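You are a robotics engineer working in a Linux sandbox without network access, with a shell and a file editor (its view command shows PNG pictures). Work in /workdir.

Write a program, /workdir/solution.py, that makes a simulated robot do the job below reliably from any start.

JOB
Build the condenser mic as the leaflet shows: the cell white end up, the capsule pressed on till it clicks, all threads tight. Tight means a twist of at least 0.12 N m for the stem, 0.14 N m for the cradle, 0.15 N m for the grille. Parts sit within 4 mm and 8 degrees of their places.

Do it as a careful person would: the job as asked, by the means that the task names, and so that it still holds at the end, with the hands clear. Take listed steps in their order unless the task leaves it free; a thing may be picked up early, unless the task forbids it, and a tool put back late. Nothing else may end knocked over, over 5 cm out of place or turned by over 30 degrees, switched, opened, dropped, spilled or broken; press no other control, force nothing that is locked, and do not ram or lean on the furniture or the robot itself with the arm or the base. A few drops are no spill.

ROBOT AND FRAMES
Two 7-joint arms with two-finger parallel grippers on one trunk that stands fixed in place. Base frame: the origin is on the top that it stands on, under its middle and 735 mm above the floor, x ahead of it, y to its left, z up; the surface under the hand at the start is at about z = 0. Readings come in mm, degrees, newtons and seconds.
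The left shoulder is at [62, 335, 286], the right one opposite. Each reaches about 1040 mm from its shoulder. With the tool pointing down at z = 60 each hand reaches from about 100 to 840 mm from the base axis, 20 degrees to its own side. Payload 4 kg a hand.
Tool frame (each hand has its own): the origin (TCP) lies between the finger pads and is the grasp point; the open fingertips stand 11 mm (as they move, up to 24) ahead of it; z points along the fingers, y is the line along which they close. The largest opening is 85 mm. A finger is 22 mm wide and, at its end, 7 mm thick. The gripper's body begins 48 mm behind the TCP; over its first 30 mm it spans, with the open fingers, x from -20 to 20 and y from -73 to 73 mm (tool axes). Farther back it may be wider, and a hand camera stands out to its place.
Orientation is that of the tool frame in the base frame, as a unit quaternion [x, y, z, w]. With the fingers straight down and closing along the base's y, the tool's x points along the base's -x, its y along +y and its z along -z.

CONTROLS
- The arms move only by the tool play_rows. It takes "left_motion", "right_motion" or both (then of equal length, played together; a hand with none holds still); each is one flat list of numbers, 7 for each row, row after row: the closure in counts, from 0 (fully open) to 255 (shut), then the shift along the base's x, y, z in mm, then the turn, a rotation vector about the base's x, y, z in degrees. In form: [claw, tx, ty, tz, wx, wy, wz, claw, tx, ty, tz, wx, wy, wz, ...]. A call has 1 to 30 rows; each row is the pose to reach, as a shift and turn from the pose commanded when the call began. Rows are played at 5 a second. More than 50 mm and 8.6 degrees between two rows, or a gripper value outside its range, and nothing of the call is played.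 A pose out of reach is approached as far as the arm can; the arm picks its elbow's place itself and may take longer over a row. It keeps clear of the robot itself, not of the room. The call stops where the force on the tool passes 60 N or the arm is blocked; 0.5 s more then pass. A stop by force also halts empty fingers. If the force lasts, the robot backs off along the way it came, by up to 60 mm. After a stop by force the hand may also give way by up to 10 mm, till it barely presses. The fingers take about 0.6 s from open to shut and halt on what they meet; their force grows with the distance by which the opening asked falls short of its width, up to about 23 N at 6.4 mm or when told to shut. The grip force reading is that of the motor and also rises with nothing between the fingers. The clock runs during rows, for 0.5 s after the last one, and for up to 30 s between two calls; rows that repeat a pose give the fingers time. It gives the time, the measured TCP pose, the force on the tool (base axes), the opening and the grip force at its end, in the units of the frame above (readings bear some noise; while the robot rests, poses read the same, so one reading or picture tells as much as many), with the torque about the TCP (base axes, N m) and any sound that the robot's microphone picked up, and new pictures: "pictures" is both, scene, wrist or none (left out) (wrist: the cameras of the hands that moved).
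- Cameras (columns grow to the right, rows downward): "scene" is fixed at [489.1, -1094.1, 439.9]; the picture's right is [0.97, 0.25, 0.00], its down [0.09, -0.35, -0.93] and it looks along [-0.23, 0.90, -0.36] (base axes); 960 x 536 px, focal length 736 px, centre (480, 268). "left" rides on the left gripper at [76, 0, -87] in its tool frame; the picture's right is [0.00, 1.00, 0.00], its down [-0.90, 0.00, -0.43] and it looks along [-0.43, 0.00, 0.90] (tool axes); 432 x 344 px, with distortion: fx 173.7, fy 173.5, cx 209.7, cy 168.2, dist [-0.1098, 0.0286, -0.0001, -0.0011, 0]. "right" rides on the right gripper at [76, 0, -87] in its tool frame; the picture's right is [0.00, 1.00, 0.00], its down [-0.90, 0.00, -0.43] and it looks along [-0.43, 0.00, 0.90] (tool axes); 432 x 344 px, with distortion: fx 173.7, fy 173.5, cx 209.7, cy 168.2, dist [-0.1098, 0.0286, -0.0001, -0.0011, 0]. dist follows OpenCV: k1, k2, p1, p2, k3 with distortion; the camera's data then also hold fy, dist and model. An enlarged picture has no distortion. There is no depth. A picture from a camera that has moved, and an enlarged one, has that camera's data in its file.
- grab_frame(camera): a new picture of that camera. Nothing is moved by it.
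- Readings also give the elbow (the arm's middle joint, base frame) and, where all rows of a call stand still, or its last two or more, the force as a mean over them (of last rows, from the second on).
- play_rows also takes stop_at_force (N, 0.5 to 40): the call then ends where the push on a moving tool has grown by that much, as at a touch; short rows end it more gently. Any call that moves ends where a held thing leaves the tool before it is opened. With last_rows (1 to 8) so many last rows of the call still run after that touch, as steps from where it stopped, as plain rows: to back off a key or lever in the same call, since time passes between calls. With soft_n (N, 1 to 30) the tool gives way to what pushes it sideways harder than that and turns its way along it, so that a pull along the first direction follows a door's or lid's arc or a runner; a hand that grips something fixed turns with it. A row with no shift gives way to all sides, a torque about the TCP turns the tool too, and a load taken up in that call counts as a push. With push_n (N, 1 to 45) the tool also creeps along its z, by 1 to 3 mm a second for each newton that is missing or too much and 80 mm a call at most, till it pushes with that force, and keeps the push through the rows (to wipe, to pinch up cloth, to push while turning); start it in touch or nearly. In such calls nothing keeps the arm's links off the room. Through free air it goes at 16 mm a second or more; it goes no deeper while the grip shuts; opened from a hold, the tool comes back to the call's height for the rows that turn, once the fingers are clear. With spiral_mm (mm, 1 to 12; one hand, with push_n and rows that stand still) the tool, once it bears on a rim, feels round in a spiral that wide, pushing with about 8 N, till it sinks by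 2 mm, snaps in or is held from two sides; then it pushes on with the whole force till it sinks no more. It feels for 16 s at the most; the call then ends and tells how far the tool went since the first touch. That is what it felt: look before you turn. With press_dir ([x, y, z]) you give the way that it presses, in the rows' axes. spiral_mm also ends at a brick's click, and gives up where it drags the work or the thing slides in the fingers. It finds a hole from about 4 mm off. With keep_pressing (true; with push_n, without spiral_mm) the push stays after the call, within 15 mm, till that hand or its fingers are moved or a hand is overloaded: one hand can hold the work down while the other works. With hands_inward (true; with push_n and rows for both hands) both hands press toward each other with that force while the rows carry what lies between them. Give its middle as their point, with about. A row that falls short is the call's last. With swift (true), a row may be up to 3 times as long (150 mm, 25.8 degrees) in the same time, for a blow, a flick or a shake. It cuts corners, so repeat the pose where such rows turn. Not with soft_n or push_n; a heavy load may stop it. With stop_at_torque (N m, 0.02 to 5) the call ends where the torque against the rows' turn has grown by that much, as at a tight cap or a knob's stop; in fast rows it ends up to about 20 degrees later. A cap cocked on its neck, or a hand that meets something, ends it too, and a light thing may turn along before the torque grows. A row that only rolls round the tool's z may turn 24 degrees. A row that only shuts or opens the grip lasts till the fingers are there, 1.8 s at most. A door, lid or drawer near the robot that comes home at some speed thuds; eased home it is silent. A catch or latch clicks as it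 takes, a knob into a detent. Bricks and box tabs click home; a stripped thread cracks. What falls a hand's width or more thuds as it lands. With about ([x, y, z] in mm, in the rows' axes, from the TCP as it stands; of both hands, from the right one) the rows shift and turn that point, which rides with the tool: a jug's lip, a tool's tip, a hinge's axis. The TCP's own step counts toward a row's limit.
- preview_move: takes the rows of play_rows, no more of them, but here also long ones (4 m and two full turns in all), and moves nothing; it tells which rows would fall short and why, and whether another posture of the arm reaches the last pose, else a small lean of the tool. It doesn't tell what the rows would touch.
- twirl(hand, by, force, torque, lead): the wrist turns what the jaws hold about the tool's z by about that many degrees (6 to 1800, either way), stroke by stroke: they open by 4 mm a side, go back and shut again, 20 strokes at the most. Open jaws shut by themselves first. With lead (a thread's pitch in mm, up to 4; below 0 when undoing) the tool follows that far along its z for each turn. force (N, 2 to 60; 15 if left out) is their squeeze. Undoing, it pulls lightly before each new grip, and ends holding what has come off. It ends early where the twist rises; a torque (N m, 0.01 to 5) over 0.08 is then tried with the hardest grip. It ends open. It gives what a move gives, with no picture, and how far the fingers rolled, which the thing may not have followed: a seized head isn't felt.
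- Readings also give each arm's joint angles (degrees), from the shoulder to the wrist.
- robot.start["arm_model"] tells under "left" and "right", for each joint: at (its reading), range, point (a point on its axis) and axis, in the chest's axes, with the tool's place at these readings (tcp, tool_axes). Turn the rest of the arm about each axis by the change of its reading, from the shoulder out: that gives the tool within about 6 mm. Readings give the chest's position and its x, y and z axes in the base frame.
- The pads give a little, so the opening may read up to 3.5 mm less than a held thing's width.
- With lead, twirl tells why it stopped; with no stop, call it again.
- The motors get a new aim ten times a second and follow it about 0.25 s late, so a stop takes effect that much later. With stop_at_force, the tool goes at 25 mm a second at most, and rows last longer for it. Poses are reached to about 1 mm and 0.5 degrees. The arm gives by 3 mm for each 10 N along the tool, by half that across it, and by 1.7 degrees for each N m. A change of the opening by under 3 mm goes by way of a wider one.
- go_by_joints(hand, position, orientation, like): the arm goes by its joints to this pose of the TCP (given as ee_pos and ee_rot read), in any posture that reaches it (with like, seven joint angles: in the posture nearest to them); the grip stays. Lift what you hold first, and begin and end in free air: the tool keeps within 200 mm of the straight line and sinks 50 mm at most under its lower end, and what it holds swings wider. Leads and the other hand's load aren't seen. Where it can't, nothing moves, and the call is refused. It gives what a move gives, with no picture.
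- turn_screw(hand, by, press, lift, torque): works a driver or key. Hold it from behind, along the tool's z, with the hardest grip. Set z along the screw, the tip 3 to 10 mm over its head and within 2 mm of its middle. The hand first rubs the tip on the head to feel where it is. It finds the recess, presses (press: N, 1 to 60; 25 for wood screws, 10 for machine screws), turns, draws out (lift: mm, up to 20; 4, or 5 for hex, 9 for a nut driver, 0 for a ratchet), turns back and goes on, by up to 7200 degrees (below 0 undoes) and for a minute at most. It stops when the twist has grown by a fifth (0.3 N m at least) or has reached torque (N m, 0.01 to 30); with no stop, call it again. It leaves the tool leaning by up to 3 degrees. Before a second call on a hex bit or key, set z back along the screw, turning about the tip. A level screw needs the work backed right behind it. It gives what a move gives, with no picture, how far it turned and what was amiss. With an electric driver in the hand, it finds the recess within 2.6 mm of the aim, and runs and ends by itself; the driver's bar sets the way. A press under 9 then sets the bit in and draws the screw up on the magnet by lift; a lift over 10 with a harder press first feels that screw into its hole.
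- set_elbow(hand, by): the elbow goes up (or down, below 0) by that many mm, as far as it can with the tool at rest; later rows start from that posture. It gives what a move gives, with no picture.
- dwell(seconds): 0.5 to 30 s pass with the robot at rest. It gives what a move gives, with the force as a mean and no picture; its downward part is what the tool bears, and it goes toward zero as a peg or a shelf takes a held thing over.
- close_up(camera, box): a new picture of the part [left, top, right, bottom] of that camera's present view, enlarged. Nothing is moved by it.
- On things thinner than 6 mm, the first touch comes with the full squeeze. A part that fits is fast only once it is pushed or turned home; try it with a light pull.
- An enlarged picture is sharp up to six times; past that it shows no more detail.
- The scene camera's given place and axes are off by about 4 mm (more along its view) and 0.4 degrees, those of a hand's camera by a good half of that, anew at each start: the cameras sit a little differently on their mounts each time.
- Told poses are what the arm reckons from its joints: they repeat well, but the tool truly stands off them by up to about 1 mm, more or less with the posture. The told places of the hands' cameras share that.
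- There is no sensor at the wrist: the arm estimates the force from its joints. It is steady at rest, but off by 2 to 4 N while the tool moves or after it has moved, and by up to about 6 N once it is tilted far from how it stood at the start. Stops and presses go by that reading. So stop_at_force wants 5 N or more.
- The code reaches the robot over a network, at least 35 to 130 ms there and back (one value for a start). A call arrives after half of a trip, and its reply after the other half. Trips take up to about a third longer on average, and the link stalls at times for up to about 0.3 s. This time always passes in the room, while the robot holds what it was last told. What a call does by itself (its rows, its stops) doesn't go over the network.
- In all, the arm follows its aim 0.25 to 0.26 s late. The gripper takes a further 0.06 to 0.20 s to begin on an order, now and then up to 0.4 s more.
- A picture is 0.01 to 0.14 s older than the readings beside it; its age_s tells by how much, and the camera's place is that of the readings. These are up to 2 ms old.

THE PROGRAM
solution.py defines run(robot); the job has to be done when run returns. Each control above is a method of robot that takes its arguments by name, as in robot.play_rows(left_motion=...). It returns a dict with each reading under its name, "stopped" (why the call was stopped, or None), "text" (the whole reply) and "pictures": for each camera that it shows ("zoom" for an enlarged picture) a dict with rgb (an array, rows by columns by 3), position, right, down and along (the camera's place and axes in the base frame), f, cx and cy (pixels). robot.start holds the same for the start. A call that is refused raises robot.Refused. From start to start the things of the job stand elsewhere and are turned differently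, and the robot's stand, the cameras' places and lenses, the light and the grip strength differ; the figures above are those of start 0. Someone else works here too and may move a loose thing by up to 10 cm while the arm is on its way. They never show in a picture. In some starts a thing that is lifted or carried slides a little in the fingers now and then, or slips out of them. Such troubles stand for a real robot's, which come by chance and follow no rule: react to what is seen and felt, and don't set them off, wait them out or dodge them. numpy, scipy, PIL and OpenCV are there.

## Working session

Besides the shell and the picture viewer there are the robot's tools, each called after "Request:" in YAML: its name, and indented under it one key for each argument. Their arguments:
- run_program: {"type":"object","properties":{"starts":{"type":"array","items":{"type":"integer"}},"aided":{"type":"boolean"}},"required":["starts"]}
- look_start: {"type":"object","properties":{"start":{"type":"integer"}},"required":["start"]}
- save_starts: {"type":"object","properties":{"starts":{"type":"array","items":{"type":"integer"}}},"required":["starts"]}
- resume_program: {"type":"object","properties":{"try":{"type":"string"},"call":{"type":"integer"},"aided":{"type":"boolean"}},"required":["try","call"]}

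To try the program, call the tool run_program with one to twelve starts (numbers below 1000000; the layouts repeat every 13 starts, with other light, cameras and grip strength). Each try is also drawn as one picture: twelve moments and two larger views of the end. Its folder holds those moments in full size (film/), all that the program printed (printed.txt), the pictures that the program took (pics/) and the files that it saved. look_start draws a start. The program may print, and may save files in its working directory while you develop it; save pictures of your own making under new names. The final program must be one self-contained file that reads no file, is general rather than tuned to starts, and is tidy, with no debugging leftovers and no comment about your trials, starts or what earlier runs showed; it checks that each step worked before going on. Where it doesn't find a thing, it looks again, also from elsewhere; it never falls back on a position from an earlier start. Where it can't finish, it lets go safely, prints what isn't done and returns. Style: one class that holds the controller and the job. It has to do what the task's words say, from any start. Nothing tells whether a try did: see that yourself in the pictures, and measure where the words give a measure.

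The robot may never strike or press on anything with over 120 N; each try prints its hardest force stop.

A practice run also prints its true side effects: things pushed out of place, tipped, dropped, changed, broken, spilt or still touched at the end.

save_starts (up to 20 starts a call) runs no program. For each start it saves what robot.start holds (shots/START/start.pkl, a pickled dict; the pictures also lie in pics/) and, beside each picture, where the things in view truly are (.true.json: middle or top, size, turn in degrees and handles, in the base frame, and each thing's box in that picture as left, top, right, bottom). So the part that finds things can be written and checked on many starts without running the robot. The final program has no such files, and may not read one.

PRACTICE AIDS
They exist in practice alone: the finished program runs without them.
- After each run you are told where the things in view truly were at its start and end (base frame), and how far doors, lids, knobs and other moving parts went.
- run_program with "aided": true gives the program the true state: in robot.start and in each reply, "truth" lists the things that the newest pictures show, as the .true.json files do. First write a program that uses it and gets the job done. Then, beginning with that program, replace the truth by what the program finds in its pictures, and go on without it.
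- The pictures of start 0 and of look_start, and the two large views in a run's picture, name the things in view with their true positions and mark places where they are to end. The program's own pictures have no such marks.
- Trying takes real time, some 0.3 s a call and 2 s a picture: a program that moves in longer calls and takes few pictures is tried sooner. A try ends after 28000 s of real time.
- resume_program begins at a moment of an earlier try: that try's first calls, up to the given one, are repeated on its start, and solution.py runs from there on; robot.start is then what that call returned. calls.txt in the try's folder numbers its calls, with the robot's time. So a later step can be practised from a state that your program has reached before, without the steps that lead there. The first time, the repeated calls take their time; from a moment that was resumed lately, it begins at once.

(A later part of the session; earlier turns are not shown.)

```bash
cd /workdir/dev; cat src/40_*.py src/45_*.py src/47_*.py
```

```text
# ---------------------------------------------------------------------------------------------
# Things: a name from the kit, a base point and axes
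# ---------------------------------------------------------------------------------------------
def thing_at(name, base, axes):
    return Record(name=name, base=np.array(base, float), axes=axes)


def out_of_frame(thing, position, axes):
    """A thing given in a frame, restated in the frame outside that."""
    return thing_at(thing.name, position + axes @ thing.base, axes @ thing.axes)


def into_frame(thing, position, axes):
    return thing_at(thing.name, (thing.base - position) @ axes, axes.T @ thing.axes)


def end_of(thing):
    """The end of a part that goes in first, and the direction that is to point up."""
    if thing.name == "filter":
        return thing.base + thing.axes @ FILTER_TIP, thing.axes[:, 1]
    return thing.base, thing.axes[:, 2]


@functools.cache
def outline_of(name):
    return np.array([corner[:2] for corner in OUTLINES.get(name, [(0, 0)])], float)


def size_of(name):
    """A round thing's radius and length."""
    return outline_of(name).max(0)


def middle_of(thing):
    return thing.base + thing.axes[:, 2] * size_of(thing.name)[1] / 2


def ring_of(count):
    return heading(np.arange(count) * 360 / count)


@functools.cache
def section_of(name):
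    """The inside of an outline as a picture, four pixels to the mm."""
    section = np.zeros((400, 400), np.uint8)
    cv2.fillPoly(section, [np.round(np.where(outline_of(name) == 0, (-9, 0), outline_of(name)) * 4
                                    + (0, 8)).astype(np.int32)], 1)
    return cv2.erode(section, np.ones((3, 3))) > 0


def is_hidden(name, points, eye):
    """Which of its own points a thing hides from an eye, all in the thing's frame."""
    steps = np.geomspace(1, 90, 28)[:, None, None]
    sight = points + steps * unit(eye - points)
    radius = np.clip(np.round(4 * norm(sight[..., :2])), 0, 399).astype(int)
    height = np.clip(np.round(4 * sight[..., 2] + 8), 0, 399).astype(int)
    hidden = section_of(name)[height, radius]
    for centre, half in BLOCKS.get(name, []):
        hidden |= np.all(np.abs(sight - centre) < np.array(half) - 0.15, -1)
    return hidden.any(0)


@functools.cache
def creases_of(name, spacing):
    """Points along a thing's own edges, and the edges' directions."""
    points, directions = [np.zeros((0, 3))], [np.zeros((0, 3))]
    for radius, height in np.unique(outline_of(name), axis=0):
        if radius:
            ring = ring_of(max(12, int(2 * np.pi * radius / spacing)))
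            points.append(radius * ring + height * UP)
            directions.append(np.cross(UP, ring))
    lines = list(LINES.get(name, []))
    for centre, half in BLOCKS.get(name, []):
        lines += [(centre + a * half, centre + b * half) for a in CORNERS for b in CORNERS
                  if np.sum(a < b) == 1 and np.all(a <= b)]
    for start, end in np.array(lines, float):
        count = int(norm(end - start) / spacing) + 1
        points.append(start + (np.arange(count)[:, None] + 0.5) / count * (end - start))
        directions.append(np.tile(unit(end - start), (count, 1)))
    return np.vstack(points), np.vstack(directions)


def edges_of(name, eye, spacing):
    """The edges and flanks of a thing that an eye sees, in the thing's frame."""
    points, directions = ([part] for part in creases_of(name, spacing))
    outline, far = outline_of(name), max(norm(eye[:2]), 1e-3)
    for (radius, low), (next_radius, high) in zip(outline, outline[1:]):
        if abs(radius - next_radius) < 0.2 and high > low + 2 and radius < far:
            heights = np.arange(low + 1, high, spacing)[:, None]
            for side in (-1, 1):
                angle = np.arctan2(eye[1], eye[0]) + side * np.arccos(radius / far)
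                points.append(radius * heading(np.degrees(angle)) + heights * UP)
                directions.append(UP + 0 * heights)
    points, directions = np.vstack(points), np.vstack(directions)
    seen = ~is_hidden(name, points, eye)
    return points[seen], directions[seen]


@functools.cache
def skin_of(name):
    """Patches of a round thing's surface: middles, normals, areas and finishes."""
    patches = []
    for (*start, finish), (*end, _) in zip(OUTLINES[name], OUTLINES[name][1:]):
        side = np.subtract(end, start)
        spacing = 2.5 + size_of(name)[0] / 7
        count = int(norm(side) / spacing) + 1
        for radius, height in start + (np.arange(count)[:, None] + 0.5) / count * side:
            ring = ring_of(max(5, int(2 * np.pi * radius / spacing)))
            area = 2 * np.pi * radius * norm(side) / count / len(ring)
            patches += [(radius * out + height * UP, unit(side[1] * out - side[0] * UP), area, finish)
                        for out in ring]
    return tuple(np.array(column) for column in zip(*patches))


@functools.cache
def skin_seen(name, slant):
    """The patches that an eye sees from `slant` degrees off the axis, toward the thing's x."""
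    points, normals, areas, finishes = skin_of(name)
    toward = turn((0, slant, 0)) @ UP
    facing = normals @ toward
    seen = (facing > 0.15) & ~is_hidden(name, points, 400 * toward)
    return Record(points=points[seen], areas=(areas * facing)[seen],
                  mirrored=(2 * facing[:, None] * normals - toward)[seen],
                  is_mirror=np.isin(finishes[seen], MIRRORS),
                  finishes=np.array([list(FINISHES).index(finish) for finish in finishes[seen]]))


@functools.cache
def rods_of(name):
    """A round thing as a stack of rods: (low end, high end, radius) for each."""
    outline, rods = outline_of(name), []
    for (radius, low), (next_radius, high) in zip(outline, outline[1:]):
        if high > low:
            radius = max(radius, next_radius)
            if rods and rods[-1][2] - radius < 2:
                rods[-1] = (rods[-1][0], high, max(radius, rods[-1][2]))
            elif radius:
                rods.append((low, high, radius))
    return rods


def solids_of(thing):
    axis = thing.axes[:, 2]
    solids = [rod(thing.base + low * axis, thing.base + high * axis, radius)
              for low, high, radius in rods_of(thing.name)]
    return solids + [box(thing.base + thing.axes @ centre, thing.axes, half)
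                     for centre, half in BLOCKS.get(thing.name, [])]


@functools.cache
def shell_of(name):
    """Points on the outside of a thing, close enough together to stand for it."""
    points = [radius * ring_of(12) + height * UP for low, high, radius in rods_of(name)
              for height in np.linspace(low, high, int((high - low) / 12) + 2)]
    points += [np.vstack([share * size_of(name)[0] * ring_of(8) for share in (0.3, 0.65)])]
    points += [centre + CORNERS * half * (1, share, 1) for centre, half in BLOCKS.get(name, [])
               for share in (0.3, 0.65, 1)]
    return np.vstack(points)


def balls_of(thing):
    points = placed(shell_of(thing.name), thing.base, thing.axes)
    return np.c_[points, np.zeros(len(points))]


def ground_height(board, points):
    """The height of the table or the board under points."""
    local = np.abs((points - board.base) @ board.axes)[..., :2]
    return np.where(np.all(local < BOARD_HALF, -1), BOARD_TOP, 0.0)


def resting_bases(name, board, middles, axes):
    """The bases of a thing let down on the table or the board, for stacks of places and axes."""
    bases = middles - axes[..., 2] * size_of(name)[1] / 2
    shell = placed(shell_of(name), bases, axes)
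    return bases + (ground_height(board, shell) - shell[..., 2]).max(-1)[..., None] * UP


# ---------------------------------------------------------------------------------------------
# Pictures
# ---------------------------------------------------------------------------------------------
def tones(rgb):
    """Brightness, redness and blueness on a log scale, where light only shifts the first."""
    red, green, blue = np.moveaxis(np.log(np.asarray(rgb, np.float32) + 12), -1, 0)
    return np.stack([(red + green + blue) / 3, red - green, blue - green], -1)


def view_of(picture, eye, axes):
    """A picture with its camera, and with the strength and direction of its edges."""
    view = Record(tones=tones(cv2.GaussianBlur(picture["rgb"].astype(np.float32), (0, 0), 0.8)),
                  eye=eye, axes=axes, f=picture["f"], centre=np.array([picture["cx"], picture["cy"]]) - 0.5,
                  blind=np.zeros(picture["rgb"].shape[:2], np.float32))
    across, down = (cv2.Sobel(view.tones, -1, *way, scale=1 / 8) * (1, 1.5, 1.5) for way in ((1, 0), (0, 1)))
    grain = np.median(np.sum(across ** 2 + down ** 2, -1))
    view.edges = np.stack([np.sum(across ** 2 - down ** 2, -1), np.sum(2 * across * down, -1)], -1)
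    view.edges = cv2.GaussianBlur((view.edges / (6 * grain + 3e-4)).astype(np.float32), (0, 0), 0.7)
    return view


def project(view, points):
    local = (points - view.eye) @ view.axes
    return view.centre + view.f * local[..., :2] / np.maximum(local[..., 2:], 1)


def sample(image, pixels, outside=0.0):
    """An image's values at pixels, in their arrangement."""
    flat = pixels.reshape(-1, 2).astype(np.float32)
    padded = np.vstack([flat, np.zeros((-len(flat) % 1024 + 1024, 2), np.float32)]).reshape(-1, 1024, 2)
    values = cv2.remap(image, padded, None, cv2.INTER_LINEAR, borderValue=(outside,) * 4)
    return values.reshape(-1, *image.shape[2:])[:len(flat)].reshape(pixels.shape[:-1] + image.shape[2:])


def edge_clues(view, thing, blur):
    """Compares a thing's edges with a picture's, looking `blur` mm to either side.

    Gives for each edge point: where it is, the direction in which it was sought, how far off the
    picture's edge lies (mm), how sure that is (0 to 1), and the blur that was used.
    """
    eye = (view.eye - thing.base) @ thing.axes
    spacing = SPACING.get(thing.name, 2.0)
    points, directions = edges_of(thing.name, eye, spacing)
    points, directions = placed(points, thing.base, thing.axes), directions @ thing.axes.T
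    seen = sample(view.blind, project(view, points), outside=1) < 0.01
    points, directions = points[seen], directions[seen]
    across = unit(np.cross(directions, points - view.eye))
    pixels = project(view, points)
    tangent = unit(project(view, points + 0.1 * directions) - pixels)
    normal = tangent[:, ::-1] * (1, -1)
    scale = np.sum((project(view, points + 0.1 * across) - pixels) * normal, -1) * 10
    width = np.maximum(blur * np.abs(scale), 0.9)
    steps = np.linspace(-3, 3, 2 * int(np.clip(4 * width.max(initial=0), 8, 60)) + 1)
    tensor = sample(view.edges, pixels[:, None] + (width[:, None] * steps)[..., None] * normal[:, None])
    twice = np.stack([normal[:, 0] ** 2 - normal[:, 1] ** 2, 2 * normal[:, 0] * normal[:, 1]], -1)
    energy = np.maximum(np.sum(tensor * twice[:, None], -1), 0)
    crest = ndimage.maximum_filter1d(energy, 5 if blur * view.f > 600 else 7, axis=1)
    clue = (energy / (crest + 1e-6)) ** 4 * crest / (crest + 1) * np.exp(-steps ** 2 / 2)
    offset = (clue @ steps) / (clue.sum(1) + 1e-6) * width / scale
    return points, across, offset, clue.max(1, initial=0), width / np.abs(scale)


def refine(thing, views, slack, blurs=(3, 2, 1.2, 0.7, 0.4, 0.2, 0.2), pivot=None):
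    """Moves a thing till its edges lie on those in the pictures, and notes their support.

    `slack` is how far it may be from where it is given: three shifts and three turns about the
    pivot, or six such rows for any other six ways to move.
    """
    slack = np.diag(slack) if np.ndim(slack) == 1 else np.array(slack)
    pivot = middle_of(thing) if pivot is None else pivot
    fitted, moved = thing_at(thing.name, thing.base, thing.axes), np.zeros(len(slack))
    for blur in np.repeat(blurs, 2):
        points, across, offset, sure, width = map(np.concatenate, zip(
            *(edge_clues(view, fitted, blur) for view in views)))
        lever = points - pivot - (moved @ slack)[:3]
        effect = np.c_[across, np.radians(np.cross(lever, across))] @ slack.T
        weight = (sure / width) ** 2 / 2
        moved += np.linalg.solve(effect.T * weight @ effect + np.eye(len(slack)),
                                 1.3 * effect.T @ (weight * offset) - moved)
        shift, rotation = (moved @ slack)[:3], turn((moved @ slack)[3:])
        fitted.base, fitted.axes = pivot + shift + rotation @ (thing.base - pivot), rotation @ thing.axes
    fitted.support = sure.sum() / (len(sure) + 10)
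    fitted.evidence = np.sum(sure - 0.25) * SPACING.get(thing.name, 2.0)
    return fitted


def add_colours(view, wood):
    """Notes for each pixel how much likelier each finish is there than the bare table or board."""
    likeness = np.stack([
        np.exp(-0.5 * np.square((view.tones - np.float32(wood + mean)) / np.float32(spread)).sum(-1))
        for mean, spread in FINISHES.values()], -1)
    view.likeness = likeness
    view.odds = np.log((likeness + 0.1) / (likeness[..., :2].max(-1, keepdims=True) + 0.1))
    view.known = view.blind.copy()
    return view


def paint(view, mask, solids, margin=1.0):
    """Marks where solids show in a picture."""
    for solid in solids:
        corners = np.vstack([ring_of(16) + UP, ring_of(16) - UP]) if solid.round else CORNERS
        corners = placed(corners * (solid.half + margin), solid.centre, solid.axes)
        depth = (corners - view.eye) @ view.axes[:, 2]
        if depth.max() > 20:
            near = depth < 20
            share = ((depth[~near, None] - 20) / (depth[~near, None] - depth[near]))[..., None]
            cut = corners[~near, None] + share * (corners[near] - corners[~near, None])
            pixels = project(view, np.vstack([corners[~near], cut.reshape(-1, 3)]))
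            cv2.fillConvexPoly(mask, cv2.convexHull(np.round(pixels).astype(np.int32)), 1)


def showing(views, point, reach):
    """The views that show something within `reach` of a point."""
    return [view for view in views if is_in_view(view, point, reach)]


def is_in_view(view, points, reach):
    depth = (points - view.eye) @ view.axes[:, 2]
    size = np.array(view.blind.shape[::-1])
    beyond = (np.abs(project(view, points) - size / 2) - size / 2).max(-1)
    return (depth > 30) & (beyond * depth < 1.3 * reach * view.f)


def seen_as(views, points, finishes):
    """For each view and point, how like one of the finishes it looks; NaN where it isn't seen."""
    columns = [list(FINISHES).index(finish) for finish in finishes]
    return np.array([np.where(sample(view.known, project(view, points), outside=1) < 0.01,
                              sample(view.likeness[..., columns].max(-1), project(view, points)), np.nan)
                     for view in views])


def grid(xs, ys, z=0.0):
    return np.stack(np.broadcast_arrays(np.asarray(xs)[None], np.asarray(ys)[:, None], z), -1)


def wood_tones(views):
    """The table's tones: the commonest that has the board's blue beside it."""
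    pixels = np.vstack([view.tones[::4, ::4][view.blind[::4, ::4] == 0] for view in views])
    pixels = pixels[pixels[:, 0] > np.median(pixels[:, 0]) - 0.6]
    bins = np.arange(-1, 1.001, 0.02)
    counts = ndimage.gaussian_filter(np.histogram2d(pixels[:, 1], pixels[:, 2], [bins, bins])[0], 1)
    blue = ndimage.shift(counts, -np.array(FINISHES["blue"][0][1:]) / 0.02, order=1)
    hue = bins[list(np.unravel_index(np.argmax(counts * blue), counts.shape))] + 0.01
    return np.median(pixels[norm(pixels[:, 1:] - hue) < 0.05], 0)


def find_board(views):
    """The blue board, with its y pointing away from the robot, or None."""
    places = grid(np.arange(-400, 1200, 8), np.arange(-1000, 1000, 8), BOARD_TOP)
    blue, wood = (np.nansum(seen_as(views, places, [finish]), 0) for finish in ("blue", "wood"))
    votes = np.clip(blue - wood, -1, 1).astype(np.float32)
    stencil = grid(np.arange(-320, 321, 8), np.arange(-320, 321, 8))
    best, board = 250, None
    for yaw in range(0, 180, 2):
        inside = np.all(np.abs(stencil @ turn(yaw * UP))[..., :2] < BOARD_HALF, -1)
        score = cv2.filter2D(votes, -1, inside.astype(np.float32), borderType=cv2.BORDER_CONSTANT)
        if score.max() > best:
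            best, centre = score.max(), places.reshape(-1, 3)[score.argmax()] * (1, 1, 0)
            away = np.sign(heading(yaw + 90.0) @ centre)
            board = thing_at("board", centre, turn((yaw + 90 - 90 * away) * UP))
    return board and refine(board, views, (15, 15, 0, 0, 0, 3), blurs=(10, 6, 4, 2, 1, 0.5))


def find_leaflet(views, board):
    """The leaning sheet behind the board, or None."""
    inside = grid(np.arange(-204, 205, 17), np.arange(4, 120, 14)).reshape(-1, 3)[:, (0, 2, 1)]
    around = np.array([(x, 0, z) for x in (-222, -216, 216, 222) for z in range(4, 120, 10)]
                      + [(x, 0, z) for x in range(-204, 205, 17) for z in (-4, -10)])
    sheet, signs = np.vstack([inside, around]), np.r_[np.ones(len(inside)), -np.ones(len(around))]
    papers = [(view.likeness[..., 2] - view.likeness[..., 0]) * (1 - view.known) for view in views]
    leaflet = thing_at("leaflet", board.base + board.axes @ (0, 170, 0), board.axes)
    for step, count in ((10, 10), (3, 4)):
        steps = step * np.arange(-count, count + 1)
        bases = placed(grid(1.6 * steps, steps).reshape(-1, 3), leaflet.base, board.axes)
        best, start = 40, leaflet.axes[:, 0]
        for yaw in 0.4 * steps[np.abs(steps) < 70]:
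            along = turn(yaw * UP) @ start
            axes = np.stack([along, np.cross(UP, along), UP], -1) @ turn((-LEAFLET_LEAN, 0, 0))
            score = sum(sample(paper, project(view, placed(sheet, bases, axes))) @ signs
                        for view, paper in zip(views, papers))
            if score.max() > best:
                best, leaflet = score.max(), thing_at("leaflet", bases[score.argmax()], axes)
        if best == 40:
            return None
    return refine(leaflet, views, (5, 5, 0, 0, 0, 2), blurs=(3, 2, 1, 0.5), pivot=leaflet.base)


def find_heaps(views, board):
    """Rods that stand for whatever else lies on the table and is bigger than any part."""
    places = placed(grid(np.arange(-640, 641, 4), np.arange(-280, 400, 4), 8.0), board.base, board.axes)
    bare = np.fmax.reduce(seen_as(views, places, ["wood", "blue"]), 0)
    room = 4 * ndimage.distance_transform_edt(ndimage.binary_closing(bare < 0.05, iterations=2))
    pieces = ndimage.label(room > 10)[0]
    room[~np.isin(pieces, pieces[room > 40])] = 0
    heaps = []
    while room.max() > 12 and len(heaps) < 40:
        centre, radius = places.reshape(-1, 3)[room.argmax()] * (1, 1, 0), room.max()
        heaps.append(rod(centre, centre + min(1.6 * radius, 130) * UP, radius))
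        room[norm((places - centre)[..., :2]) + room < 1.15 * radius + 12] = 0
    return heaps


def colour_evidence(name, views, bases, directions):
    """How well the pictures' colours speak for a round thing, for stacks of bases and axis directions."""
    evidence, middles = np.zeros(len(bases)), bases + directions * size_of(name)[1] / 2
    for view in views:
        toward = unit(view.eye - middles)
        slants = np.round(angle_between(directions, toward) / 10) * 10
        slants[~is_in_view(view, middles, norm(size_of(name)))] = -1
        side = unit(np.cross(directions, toward) + 1e-6)
        axes = np.stack([np.cross(side, directions), side, directions], -1)
        odds = np.pad(view.odds * (1 - view.known[..., None]), ((1, 1), (1, 1), (0, 0)))
        for slant in set(slants) - {-1}:
            skin, these = skin_seen(name, slant), slants == slant
            pixels = project(view, placed(skin.points, bases[these], axes[these])) + 1.5
            column, row = np.moveaxis(np.clip(pixels, 0, np.array(odds.shape[1::-1]) - 1).astype(int), -1, 0)
            patches = odds[row, column, skin.finishes]
            # Metal that mirrors the table looks like the table.
            shows_table = skin.is_mirror & (axes[these, 2] @ skin.mirrored.T < 0.25)
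            evidence[these] += np.where(shows_table, np.maximum(patches, 0) / 2, patches) @ skin.areas
    return evidence


def stances(board):
    """Directions that a part's axis may have: on flat ground, and against the board's edge."""
    flat = np.vstack([UP, -UP, ring_of(24)])
    leaning = [turn(lean * way) @ UP for lean in (14, 27) for way in ring_of(4)]
    propped = [unit(way + rise * UP) for rise in (-0.3, 0.3) for way in ring_of(16)]
    return flat @ board.axes.T, np.vstack([leaning, propped]) @ board.axes.T


def settle_on_edges(guess, views, board, blurs):
    """Fits a part as it stands on flat ground, or freely where it lies or leans."""
    if abs(guess.axes[2, 2]) > 0.999:
        fitted = refine(guess, views, (5, 5, 0.5, 0, 0, 0), blurs)
    else:
        fitted = refine(guess, views, (5, 5, 2, 8, 8, 8), blurs)
    colours = colour_evidence(guess.name, views, fitted.base[None], fitted.axes[None, :, 2])[0]
    fitted.colours = colours
    fitted.score = (colours + 8 * fitted.evidence) * (1 if fitted.axes[2, 2] > 0.99999 else 0.92)
    return fitted


def find_part(name, views, board, places):
    """The likeliest pose of a loose part with its middle over one of the places, or None."""
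    radius, length = size_of(name)
    finishes = set(skin_of(name)[3]) - {"brass", "bore"}
    heights = np.arange(5, length + 15, 12)[:, None, None] * UP
    views = showing(views, places.mean((0, 1)), norm(np.ptp(places, (0, 1))) / 2 + 50)
    hints = [seen_as(views, places + height, finishes) > 0.3 for height in heights]
    hints = np.any([hint.sum(0) >= min(len(views), 2 if len(views) > 8 else 1) for hint in hints], 0)
    reach = int(max(radius, length / 3) / norm(places[0, 1] - places[0, 0])) | 1
    places = places[ndimage.uniform_filter(hints.astype(float), reach + 2) > 0.1]
    to_edge = np.abs((np.abs((places - board.base) @ board.axes)[:, :2] - BOARD_HALF).max(1))
    flat, on_edge = stances(board)
    middles = np.vstack([np.repeat(places, len(flat), 0), np.repeat(places[to_edge < length], len(on_edge), 0)])
    directions = np.vstack([np.tile(flat, (len(places), 1)), np.tile(on_edge, (np.sum(to_edge < length), 1))])
    if not len(middles):
        return None
    axes = axes_along(directions)
    bases = np.vstack([resting_bases(name, board, middles[i:i + 5000], axes[i:i + 5000])
                       for i in range(0, len(middles), 5000)])
    evidence, fits = colour_evidence(name, views, bases, directions), []
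    evidence *= np.where(np.abs(directions[:, 2]) > 0.999, 1.25, 1)
    top, tried = evidence.max(), np.zeros(len(middles))
    while len(fits) < 10 and evidence.max() > max(0.35 * top, 40):
        i = evidence.argmax()
        near = showing(views, middles[i], length + radius)
        fits.append(settle_on_edges(thing_at(name, bases[i], axes[i]), near, board, (3, 2, 1.2, 0.7, 0.4)))
        alike = (angle_between(directions, directions[i]) < 25) & (
            (np.abs(directions[:, 2]) > 0.999) == (abs(directions[i, 2]) > 0.999))
        apart = norm(middles - middles[i])
        tried += apart < 30
        evidence[alike & (apart < 10) | (tried > 4)] = 0
    return max(fits, key=lambda fit: fit.score, default=None)



def fit_at_rest(guess, views, board):
    """Fits a part whose place is known to a few mm, taking its height from what it rests on."""
    if abs(guess.axes[2, 2]) > 0.999:
        return refine(guess, views, (4, 4, 0.1, 0, 0, 0))
    fit = refine(guess, views, (4, 4, 1.5, 5, 5, 5))
    rest = resting_bases(fit.name, board, middle_of(fit), fit.axes)
    if abs(rest[2] - fit.base[2]) < 3:
        fit = refine(thing_at(fit.name, rest, fit.axes), views, (2, 2, 0.3, 2, 2, 2), blurs=(1.2, 0.7, 0.4, 0.2))
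    return fit


def fit_in_hand(held, views, position, axes):
    """Fits a part between the pads, where it can slide and swing in their plane only."""
    def fit(slide, sink, swing, blurs):
        ways = np.diag([slide, 0.15, sink, 0.3, swing, 0.1])
        return refine(held, views, np.c_[ways[:, :3] @ axes.T, ways[:, 3:] @ axes.T], blurs,
                      pivot=position + 12 * axes[:, 2])

    firm, slid = fit(0.7, 0.4, 0.5, (1, 0.6, 0.4, 0.2, 0.2)), fit(2, 6, 5, (4, 3, 2, 1.2, 0.7, 0.4, 0.2, 0.2))
    return slid if slid.support > firm.support + 0.05 else firm
```

```bash
cd /workdir/runs; ls 019_start10/fit | tail -5; ls 019_start1/fit | tail -3; grep -v stroke 019_start9/log.txt | tail -8 | cut -c1-400; grep -E "stroke|tight|release" 019_start9/log.txt | tail -4| cut -c1-400; grep -E "tight|release" 019_start10/log.txt 019_start1/log.txt | grep -A1 stem | cut -c1-500; du -sh /workdir/runs; df -h /workdir | tail -1; cat /workdir/dev/fake.py; cat /workdir/dev/dbg.py
```

```text
0166_fit_at_rest_cradle.jpg
0168_fit_at_rest_cradle.jpg
0179_fit_in_hand_cradle.jpg
0180_mount_stem.jpg
0185_fit_in_hand_cradle.jpg
0294_fit_in_hand_cradle.jpg
0295_mount_stem.jpg
0300_fit_in_hand_cradle.jpg
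[51 t=80 rt=180]   closed right stem 18.8 40.7 dF [ 0.8 -1.1  0.7]
[55 t=84 rt=187]   fit_in_hand stem sup 0.62 d [ 0.18 -0.11  0.06] rot 0.2 tilt 0.5 truth err [0.39 0.33 1.11] tilt 0
[57 t=84 rt=190]   mount foot sup 0.48 d [-0.7   0.13  0.06] rot 0.0 tilt 0.0 truth err [ 0.05  0.71 -5.24] tilt 0
[62 t=88 rt=196]   fit_in_hand stem sup 0.62 d [ 0.07  0.02 -0.01] rot 0.1 tilt 0.4 truth err [0.   0.68 1.5 ] tilt 0
[67 t=95 rt=206]   ! play_rows stopped in row 8 (right hand): the force on the tool changed by as much as was asked; the commanded pose now lies on the row's line, as far along as the tool got [] {'right': [-0.4, 1.1, 1.7]}
[67 t=95 rt=206] inserted stem 24.937849520677055 24
[361 t=366 rt=715] SETBACK the stem does not get tight
[361 t=366 rt=715] END ['stem']
[93 t=142 rt=287] stroke stem 180.7 [ 31.7  24.2  15.1 133.3 -14.9  24.1 -78.3] [210.8, -242.8, 668.9] [-3.4  1.9 -0.8] -0.07 [ 336.1 -229.1   71.4]
[98 t=151 rt=304] stroke stem 186.0 [ 32.6  24.4  16.2 133.4 -15.9  24.  -74.7] [211.0, -240.0, 668.0] [-2.4  1.3 -1.8] -0.01 [ 336.3 -229.1   70.7]
[103 t=158 rt=316] stroke stem 96.29999999999995 [ 18.   24.4  -2.2 132.8   2.3  23.1  -5.6] [227.1, -280.7, 669.1] [-4.2 -0.3  0.9] -0.03 [ 336.1 -229.5   69.9]
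[361 t=366 rt=715] SETBACK the stem does not get tight
019_start10/log.txt:[129 t=177 rt=360] tight stem 1427.6000000000004 [ 0.14  0.07  0.02  0.01 -0.04 -0.04  0.01  0.01  0.   -0.02 -0.06  0.01  0.    0.   -0.03  0.08  0.1   0.14  0.15  0.14  0.14  0.25  0.25  0.29  0.33]
019_start10/log.txt:[130 t=178 rt=361] release 0.13999999999999999
--
019_start1/log.txt:[271 t=307 rt=593] tight stem 1617.1000000000033 [ 0.2   0.19  0.2   0.17  0.15  0.14  0.09  0.08  0.08  0.13  0.16  0.17  0.15  0.14  0.05  0.    0.07  0.26  0.19  0.14  0.07  0.01  0.04  0.06 -0.03 -0.02  0.01 -0.01 -0.    0.11  0.16  0.14  0.18  0.22  0.26  0.26  0.24  0.24  0.26  0.22  0.25  0.19  0.18  0.06  0.03  0.1   0.12  0.08  0.2   0.07  0.16  0.27  0.29  0.19  0.13  0.08  0.08  0.08  0.08  0.09 -0.04  0.02 -0.01  0.01 -0.02 -0.05
019_start1/log.txt:[272 t=309 rt=595] release 0.27
835M	/workdir/runs
/dev/vda        252G  2.4G   79G   3% /
"""kinematic dry run: no physics, perception replaced by the saved world"""
from t import *
import copy
class Kin:
    class Refused(Exception): pass
    def __init__(s,n): s.start=pickle.load(open(f'/workdir/shots/{n}/start.pkl','rb')); s.m=None; s.n=0; s.tz=0
    def rep(s,h,p,A,q): return {'stopped':None,'text':'',h+'_ee_pos':p,h+'_ee_rot':Rotation.from_matrix(A).as_quat(),h+'_joint angles':q}
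    def go_by_joints(s,hand,position,orientation,like):
        s.n+=1; return s.rep(hand,position,Rotation.from_quat(orientation).as_matrix(),like)
    def play_rows(s,pictures,left_motion=None,right_motion=None,**k):
        h='left' if left_motion else 'right'; r=np.array(left_motion or right_motion).reshape(-1,7)[-1]; p,A=s.m.pose(h); p=p+r[1:4]; A=turn(r[4:])@A
        q0=s.m.posture(h); c=[inverse(s.m.arms[h],p[None],A[None],f) for f in (0,1)]
        q,room=min(c,key=lambda c:np.abs(c[0][0]-q0)[:6].max()); q=q[0]
        if np.abs(r[1:]).max()<1e-6: q=q0
        elif room[0]<-10: print('   !! limit',h,q.round(),room)
        o=s.rep(h,p,A,q); o[h+'_opening']=max(OPEN-r[0]/3,s.m.w.get(h,0) if r[0]>250 else 0); return o
class Dry(MicBuilder):
    w={}
    def log(s,*a):
        if a[0] in('SETBACK','holding','no hold'): print('  ',*a)
    def route(s,h,g):
        try: return super().route(h,g)
        except Setback:
            E=np.array([s.posture(h),g]); so=s.floor()+s.obstacles(h); b=s.carried_balls(h)
            print('   route',E.round(),forward(s.arms[h],E)[0].round(),s.postures_gap(h,E,so,b)); 
            for e in E:
                G=[s.postures_gap(h,e[None],[x],b)[0] for x in so]; i=np.argmin(G); print('     ',G[i],so[i].centre,so[i].half)
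            raise
    def close_on(s,h,n): s.w[h]=GRIPS[n].width; super().close_on(h,n)
    def calibrate(s,h): pass
    def glimpse_board(s): return s.W['board']
    def look_around(s,h): return []
    def colour_in(s,*a,**k): return []
    def survey(s,y=-20):
        for x in (190,0,-190): s.view_from_above(x,y); print(s.hand[0],end='')
        print(); s.things=copy.deepcopy(s.W['things']); s.heaps=s.W['heaps']
    def confirm(s,h,n): pass
    def check_load(s,h): pass
    def check_mount(s,h,n): pass
    def inspect(s,h,n): pass
    def tighten(s,h,n): pass
    def lower(s,h,by,**k): s.shift(h,-(by-4 if by!=16 else 8)*UP)
    def plan_for(s,n):
        t=time.time(); p=super().plan_for(n); T=s.things[n]
        print(f"  {n:8s}{p.hand:6s}cost {p.cost:.0f} tilt {angle_between((T.axes@p.grasp[1])[:,2],-UP):.0f} slant {angle_between(p.grasp[1][:,2],-UP):.0f}",'' if not p.goal else ('-> ',((p.goal.base-s.board.base)@s.board.axes).round(),p.goal.axes[:,2].round(1)),f't={time.time()-t:.1f}'); return p
def world(n):
    if n!=6: return pickle.load(open(f'worlds/{n}.pkl','rb'))
    T=truth(6); B=thing_at('board',np.array(T['board']['centre'])*[1,1,0],turn(T['board']['yaw']*UP)); th={}
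    for k in LOOSE: th[k]=true_thing(T,k) or true_thing(T,k,B.axes@turn((26,0,0))@UP)
    th['foot']=thing_at('foot',B.base+9*UP,B.axes); th['filter']=thing_at('filter',B.base+B.axes@(220,49,163),B.axes@turn((90,0,0)))
    A=turn(T['leaflet']['yaw']*UP); th['leaflet']=thing_at('leaflet',np.array(T['leaflet']['centre'])*[1,1,0]-94*A[:,1],A@turn((-29.4,0,0)))
    return dict(board=B,things=th,heaps=[])
if __name__=='__main__':
  for n in map(int,sys.argv[1:]):
    r=Kin(n); m=Dry(r); r.m=m; m.W=world(n); t=time.time(); print('==',n,end=' ')
    try: m.build()
    except Setback as e: print('FAIL',e)
    print('  done',len(m.put_on),'moves',r.n,f'{time.time()-t:.0f}s',flush=True)
from fake import *
n=6
r=Kin(n); m=Dry(r); r.m=m; W=world(n); m.board=W['board']; m.things=W['things']; m.heaps=W['heaps']; m.hand='right'
for k in ('stem','cradle','body','cell','capsule'): m.things[k]=m.seat_of(k,STEPS[k].ends); m.put_on.append(k)
T=m.things['ring']; P,A=on_thing(T,*top_grasps('ring')); h='right'; so=m.obstacles(h,['ring'],True)
q,room=m.postures_for(h,P,A); free=m.postures_gap(h,q,so,hand_balls(55)); H=m.grasp_hardship(h,T,top_grasps('ring'))
for i in np.flatnonzero(room>-3):
    G=[m.postures_gap(h,q[i][None],[x],hand_balls(55))[0] for x in so]; j=np.argmin(G)
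    print(i,q[i].round(),room[i].round(),free[i].round(1),H[i],so[j].half)
print()
for sl in (8,10,12,15):
  for az in range(40,70,5):
    a=m.board.axes@turn(az*UP)@turn((0,sl,0))@fingers_down(0); p=T.base-0.5*UP-22*a[:,2]; o=[]
    for back,up in((0,0),(22,0),(65,0),(0,50)):
        q,room=m.postures_for(h,(p-back*a[:,2]+up*UP)[None],a[None]); G=[m.postures_gap(h,q,[x],hand_balls(55))[0] for x in so]; j=np.argmin(G); o.append(f'{room[0]:4.0f}{G[j]:6.1f}({so[j].half[0]:.0f})')
    print(sl,az,*o)
```

```bash
cd /workdir/runs; grep -l twirl */calls.txt | head -30; for d in $(grep -l twirl */calls.txt | xargs -n1 dirname); do echo "== $d"; grep -i -E "twirl" $d/printed.txt | head -5 | cut -c1-330; done | head -70; ls /workdir /workdir/dev
```

```text
006_start9/calls.txt
007_start9/calls.txt
008_start9/calls.txt
009_start9/calls.txt
010_start9/calls.txt
011_start9/calls.txt
012_start9/calls.txt
013_start9/calls.txt
014_start9/calls.txt
== 006_start9
#2 twirl: t=65.1 rt=43 p=[335.6, -230.3, 72.6] F=[-0.4, 1.0, 0.0] T=[-0.08, -0.05, 0.04] w=28.9 g=0.0 q=[51, 28, 42, 134, -38, 31, -114] ['fingers rolled: 360.0', 'strokes: 3']
#5 twirl: t=96.9 rt=90 p=[335.4, -230.9, 71.0] F=[-1.8, 0.9, 0.0] T=[-0.12, -0.34, -0.16] w=28.9 g=0.0 q=[50, 28, 42, 134, -39, 30, -113] ['fingers rolled: 360.0', 'strokes: 3']
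#7 twirl: t=129.1 rt=139 p=[336.1, -230.1, 70.1] F=[-0.1, -0.6, 0.5] T=[0.07, -0.05, -0.03] w=28.9 g=0.1 q=[50, 29, 42, 134, -39, 31, -113] ['fingers rolled: 360.0', 'strokes: 3']
#9 twirl: t=168.6 rt=202 p=[336.0, -229.9, 69.2] F=[-0.7, -0.2, 0.5] T=[-0.07, -0.11, -0.06] w=28.9 g=0.1 q=[38, 25, 24, 134, -26, 26, -69] ['fingers rolled: 322.0', 'strokes: 4', 'stopped: the twist at the wrist rose to the torque asked for']
== 007_start9
#23 twirl: t=268.1 rt=114 p=[336.0, -229.8, 105.4] F=[-2.4, 1.6, -1.9] T=[-0.27, -0.42, -0.03] w=68.0 g=0.1 q=[76, 58, 99, 132, -60, 75, -176] ['fingers rolled: 1020.0', 'strokes: 6']
== 008_start9
#20 twirl 0.2: t=320.8 rt=64 p=[335.3, -231.0, 104.7] F=[0.6, 1.6, -0.8] T=[-0.31, 0.07, -0.08] w=67.6 g=0.2 q=[-31, 46, -79, 129, 57, 58, 40] ['fingers rolled: 2.0', 'strokes: 2', 'stopped: the twist at the wrist rose to the torque asked for']
#22 twirl 0.3: t=332.6 rt=78 p=[335.0, -230.9, 104.7] F=[-0.3, -0.2, -1.6] T=[0.08, 0.02, -0.18] w=66.9 g=0.0 q=[-31, 45, -77, 129, 56, 55, 35] ['fingers rolled: 2.0', 'strokes: 2', 'stopped: the twist at the wrist rose to the torque asked for']
#24 twirl 0.45: t=344.4 rt=90 p=[334.5, -231.0, 104.6] F=[-0.4, -0.3, -0.9] T=[-0.07, -0.09, -0.12] w=67.6 g=0.1 q=[-30, 42, -75, 129, 55, 53, 29] ['fingers rolled: 1.0', 'strokes: 2', 'stopped: the twist at the wrist rose to the torque asked for']
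#26 twirl 0.6: t=356.6 rt=106 p=[334.0, -230.4, 104.6] F=[-1.8, 0.3, 0.1] T=[-0.05, -0.26, -0.14] w=67.3 g=0.1 q=[-29, 38, -69, 130, 51, 48, 14] ['fingers rolled: 11.0', 'strokes: 2', 'stopped: the twist at the wrist rose to the torque asked for']
#28 twirl 0.9: t=371.2 rt=128 p=[333.9, -228.8, 105.4] F=[0.1, 1.3, -1.9] T=[-0.16, 0.04, -0.12] w=65.2 g=0.2 q=[-8, 23, -36, 130, 24, 34, -16] ['fingers rolled: 60.0', 'strokes: 2']
== 009_start9
== 010_start9
== 011_start9
== 012_start9
== 013_start9
== 014_start9
/workdir:
dev
pics
runs
shots
solution.py
start0

/workdir/dev:
__pycache__
ba.py
build.sh
cal1.pkl
cal1.py
cal2.pkl
cal2.py
cal3.py
cal4.py
col.py
cstat.py
dbg.py
dbgrun.py
det.py
ed.py
fake.py
mic.py
o1.txt
o2.txt
src
stat.pkl
t.py
top.py
v.py
worlds
x.py
```

```bash
cd /workdir; cat runs/006_start9/printed.txt | cut -c1-250 | head -20; for i in 015 016 017 018; do ls -d runs/${i}_*; done
```

```text
#1 begin: t=33.8 rt=2 p=[335.8, -230.2, 74.5] F=[-0.5, -0.3, 0.5] T=[0.02, -0.09, 0.02] w=18.8 g=41.3 q=[20, 23, 1, 133, 0, 24, -154] []
#2 twirl: t=65.1 rt=43 p=[335.6, -230.3, 72.6] F=[-0.4, 1.0, 0.0] T=[-0.08, -0.05, 0.04] w=28.9 g=0.0 q=[51, 28, 42, 134, -38, 31, -114] ['fingers rolled: 360.0', 'strokes: 3']
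{'name': 'stem', 'centre': [336.0, -230.0, 56.0], 'size': [21.0, 21.0, 49.0], 'yaw': 22.0, 'tilt': 0, 'foot_top_z': [32.0, 81.0]}
#5 twirl: t=96.9 rt=90 p=[335.4, -230.9, 71.0] F=[-1.8, 0.9, 0.0] T=[-0.12, -0.34, -0.16] w=28.9 g=0.0 q=[50, 28, 42, 134, -39, 30, -113] ['fingers rolled: 360.0', 'strokes: 3']
{'name': 'stem', 'centre': [336.0, -230.0, 55.0], 'size': [21.0, 21.0, 49.0], 'yaw': 21.0, 'tilt': 0, 'foot_top_z': [30.0, 79.0]}
#7 twirl: t=129.1 rt=139 p=[336.1, -230.1, 70.1] F=[-0.1, -0.6, 0.5] T=[0.07, -0.05, -0.03] w=28.9 g=0.1 q=[50, 29, 42, 134, -39, 31, -113] ['fingers rolled: 360.0', 'strokes: 3']
{'name': 'stem', 'centre': [336.0, -230.0, 53.0], 'size': [21.0, 21.0, 49.0], 'yaw': 20.0, 'tilt': 0, 'foot_top_z': [29.0, 78.0]}
#9 twirl: t=168.6 rt=202 p=[336.0, -229.9, 69.2] F=[-0.7, -0.2, 0.5] T=[-0.07, -0.11, -0.06] w=28.9 g=0.1 q=[38, 25, 24, 134, -26, 26, -69] ['fingers rolled: 322.0', 'strokes: 4', 'stopped: the twist at the wrist rose to the torque asked for']
{'name': 'stem', 'centre': [336.0, -230.0, 52.0], 'size': [21.0, 21.0, 49.0], 'yaw': 23.0, 'tilt': 0, 'foot_top_z': [27.0, 76.0]}
runs/015_start8
runs/016_start0
runs/017_start14
runs/017_start15
runs/017_start16
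runs/017_start17
runs/017_start18
runs/017_start19
runs/017_start20
runs/017_start21
runs/017_start22
runs/017_start23
runs/017_start24
runs/017_start25
runs/018_start14
runs/018_start18
runs/018_start24
```

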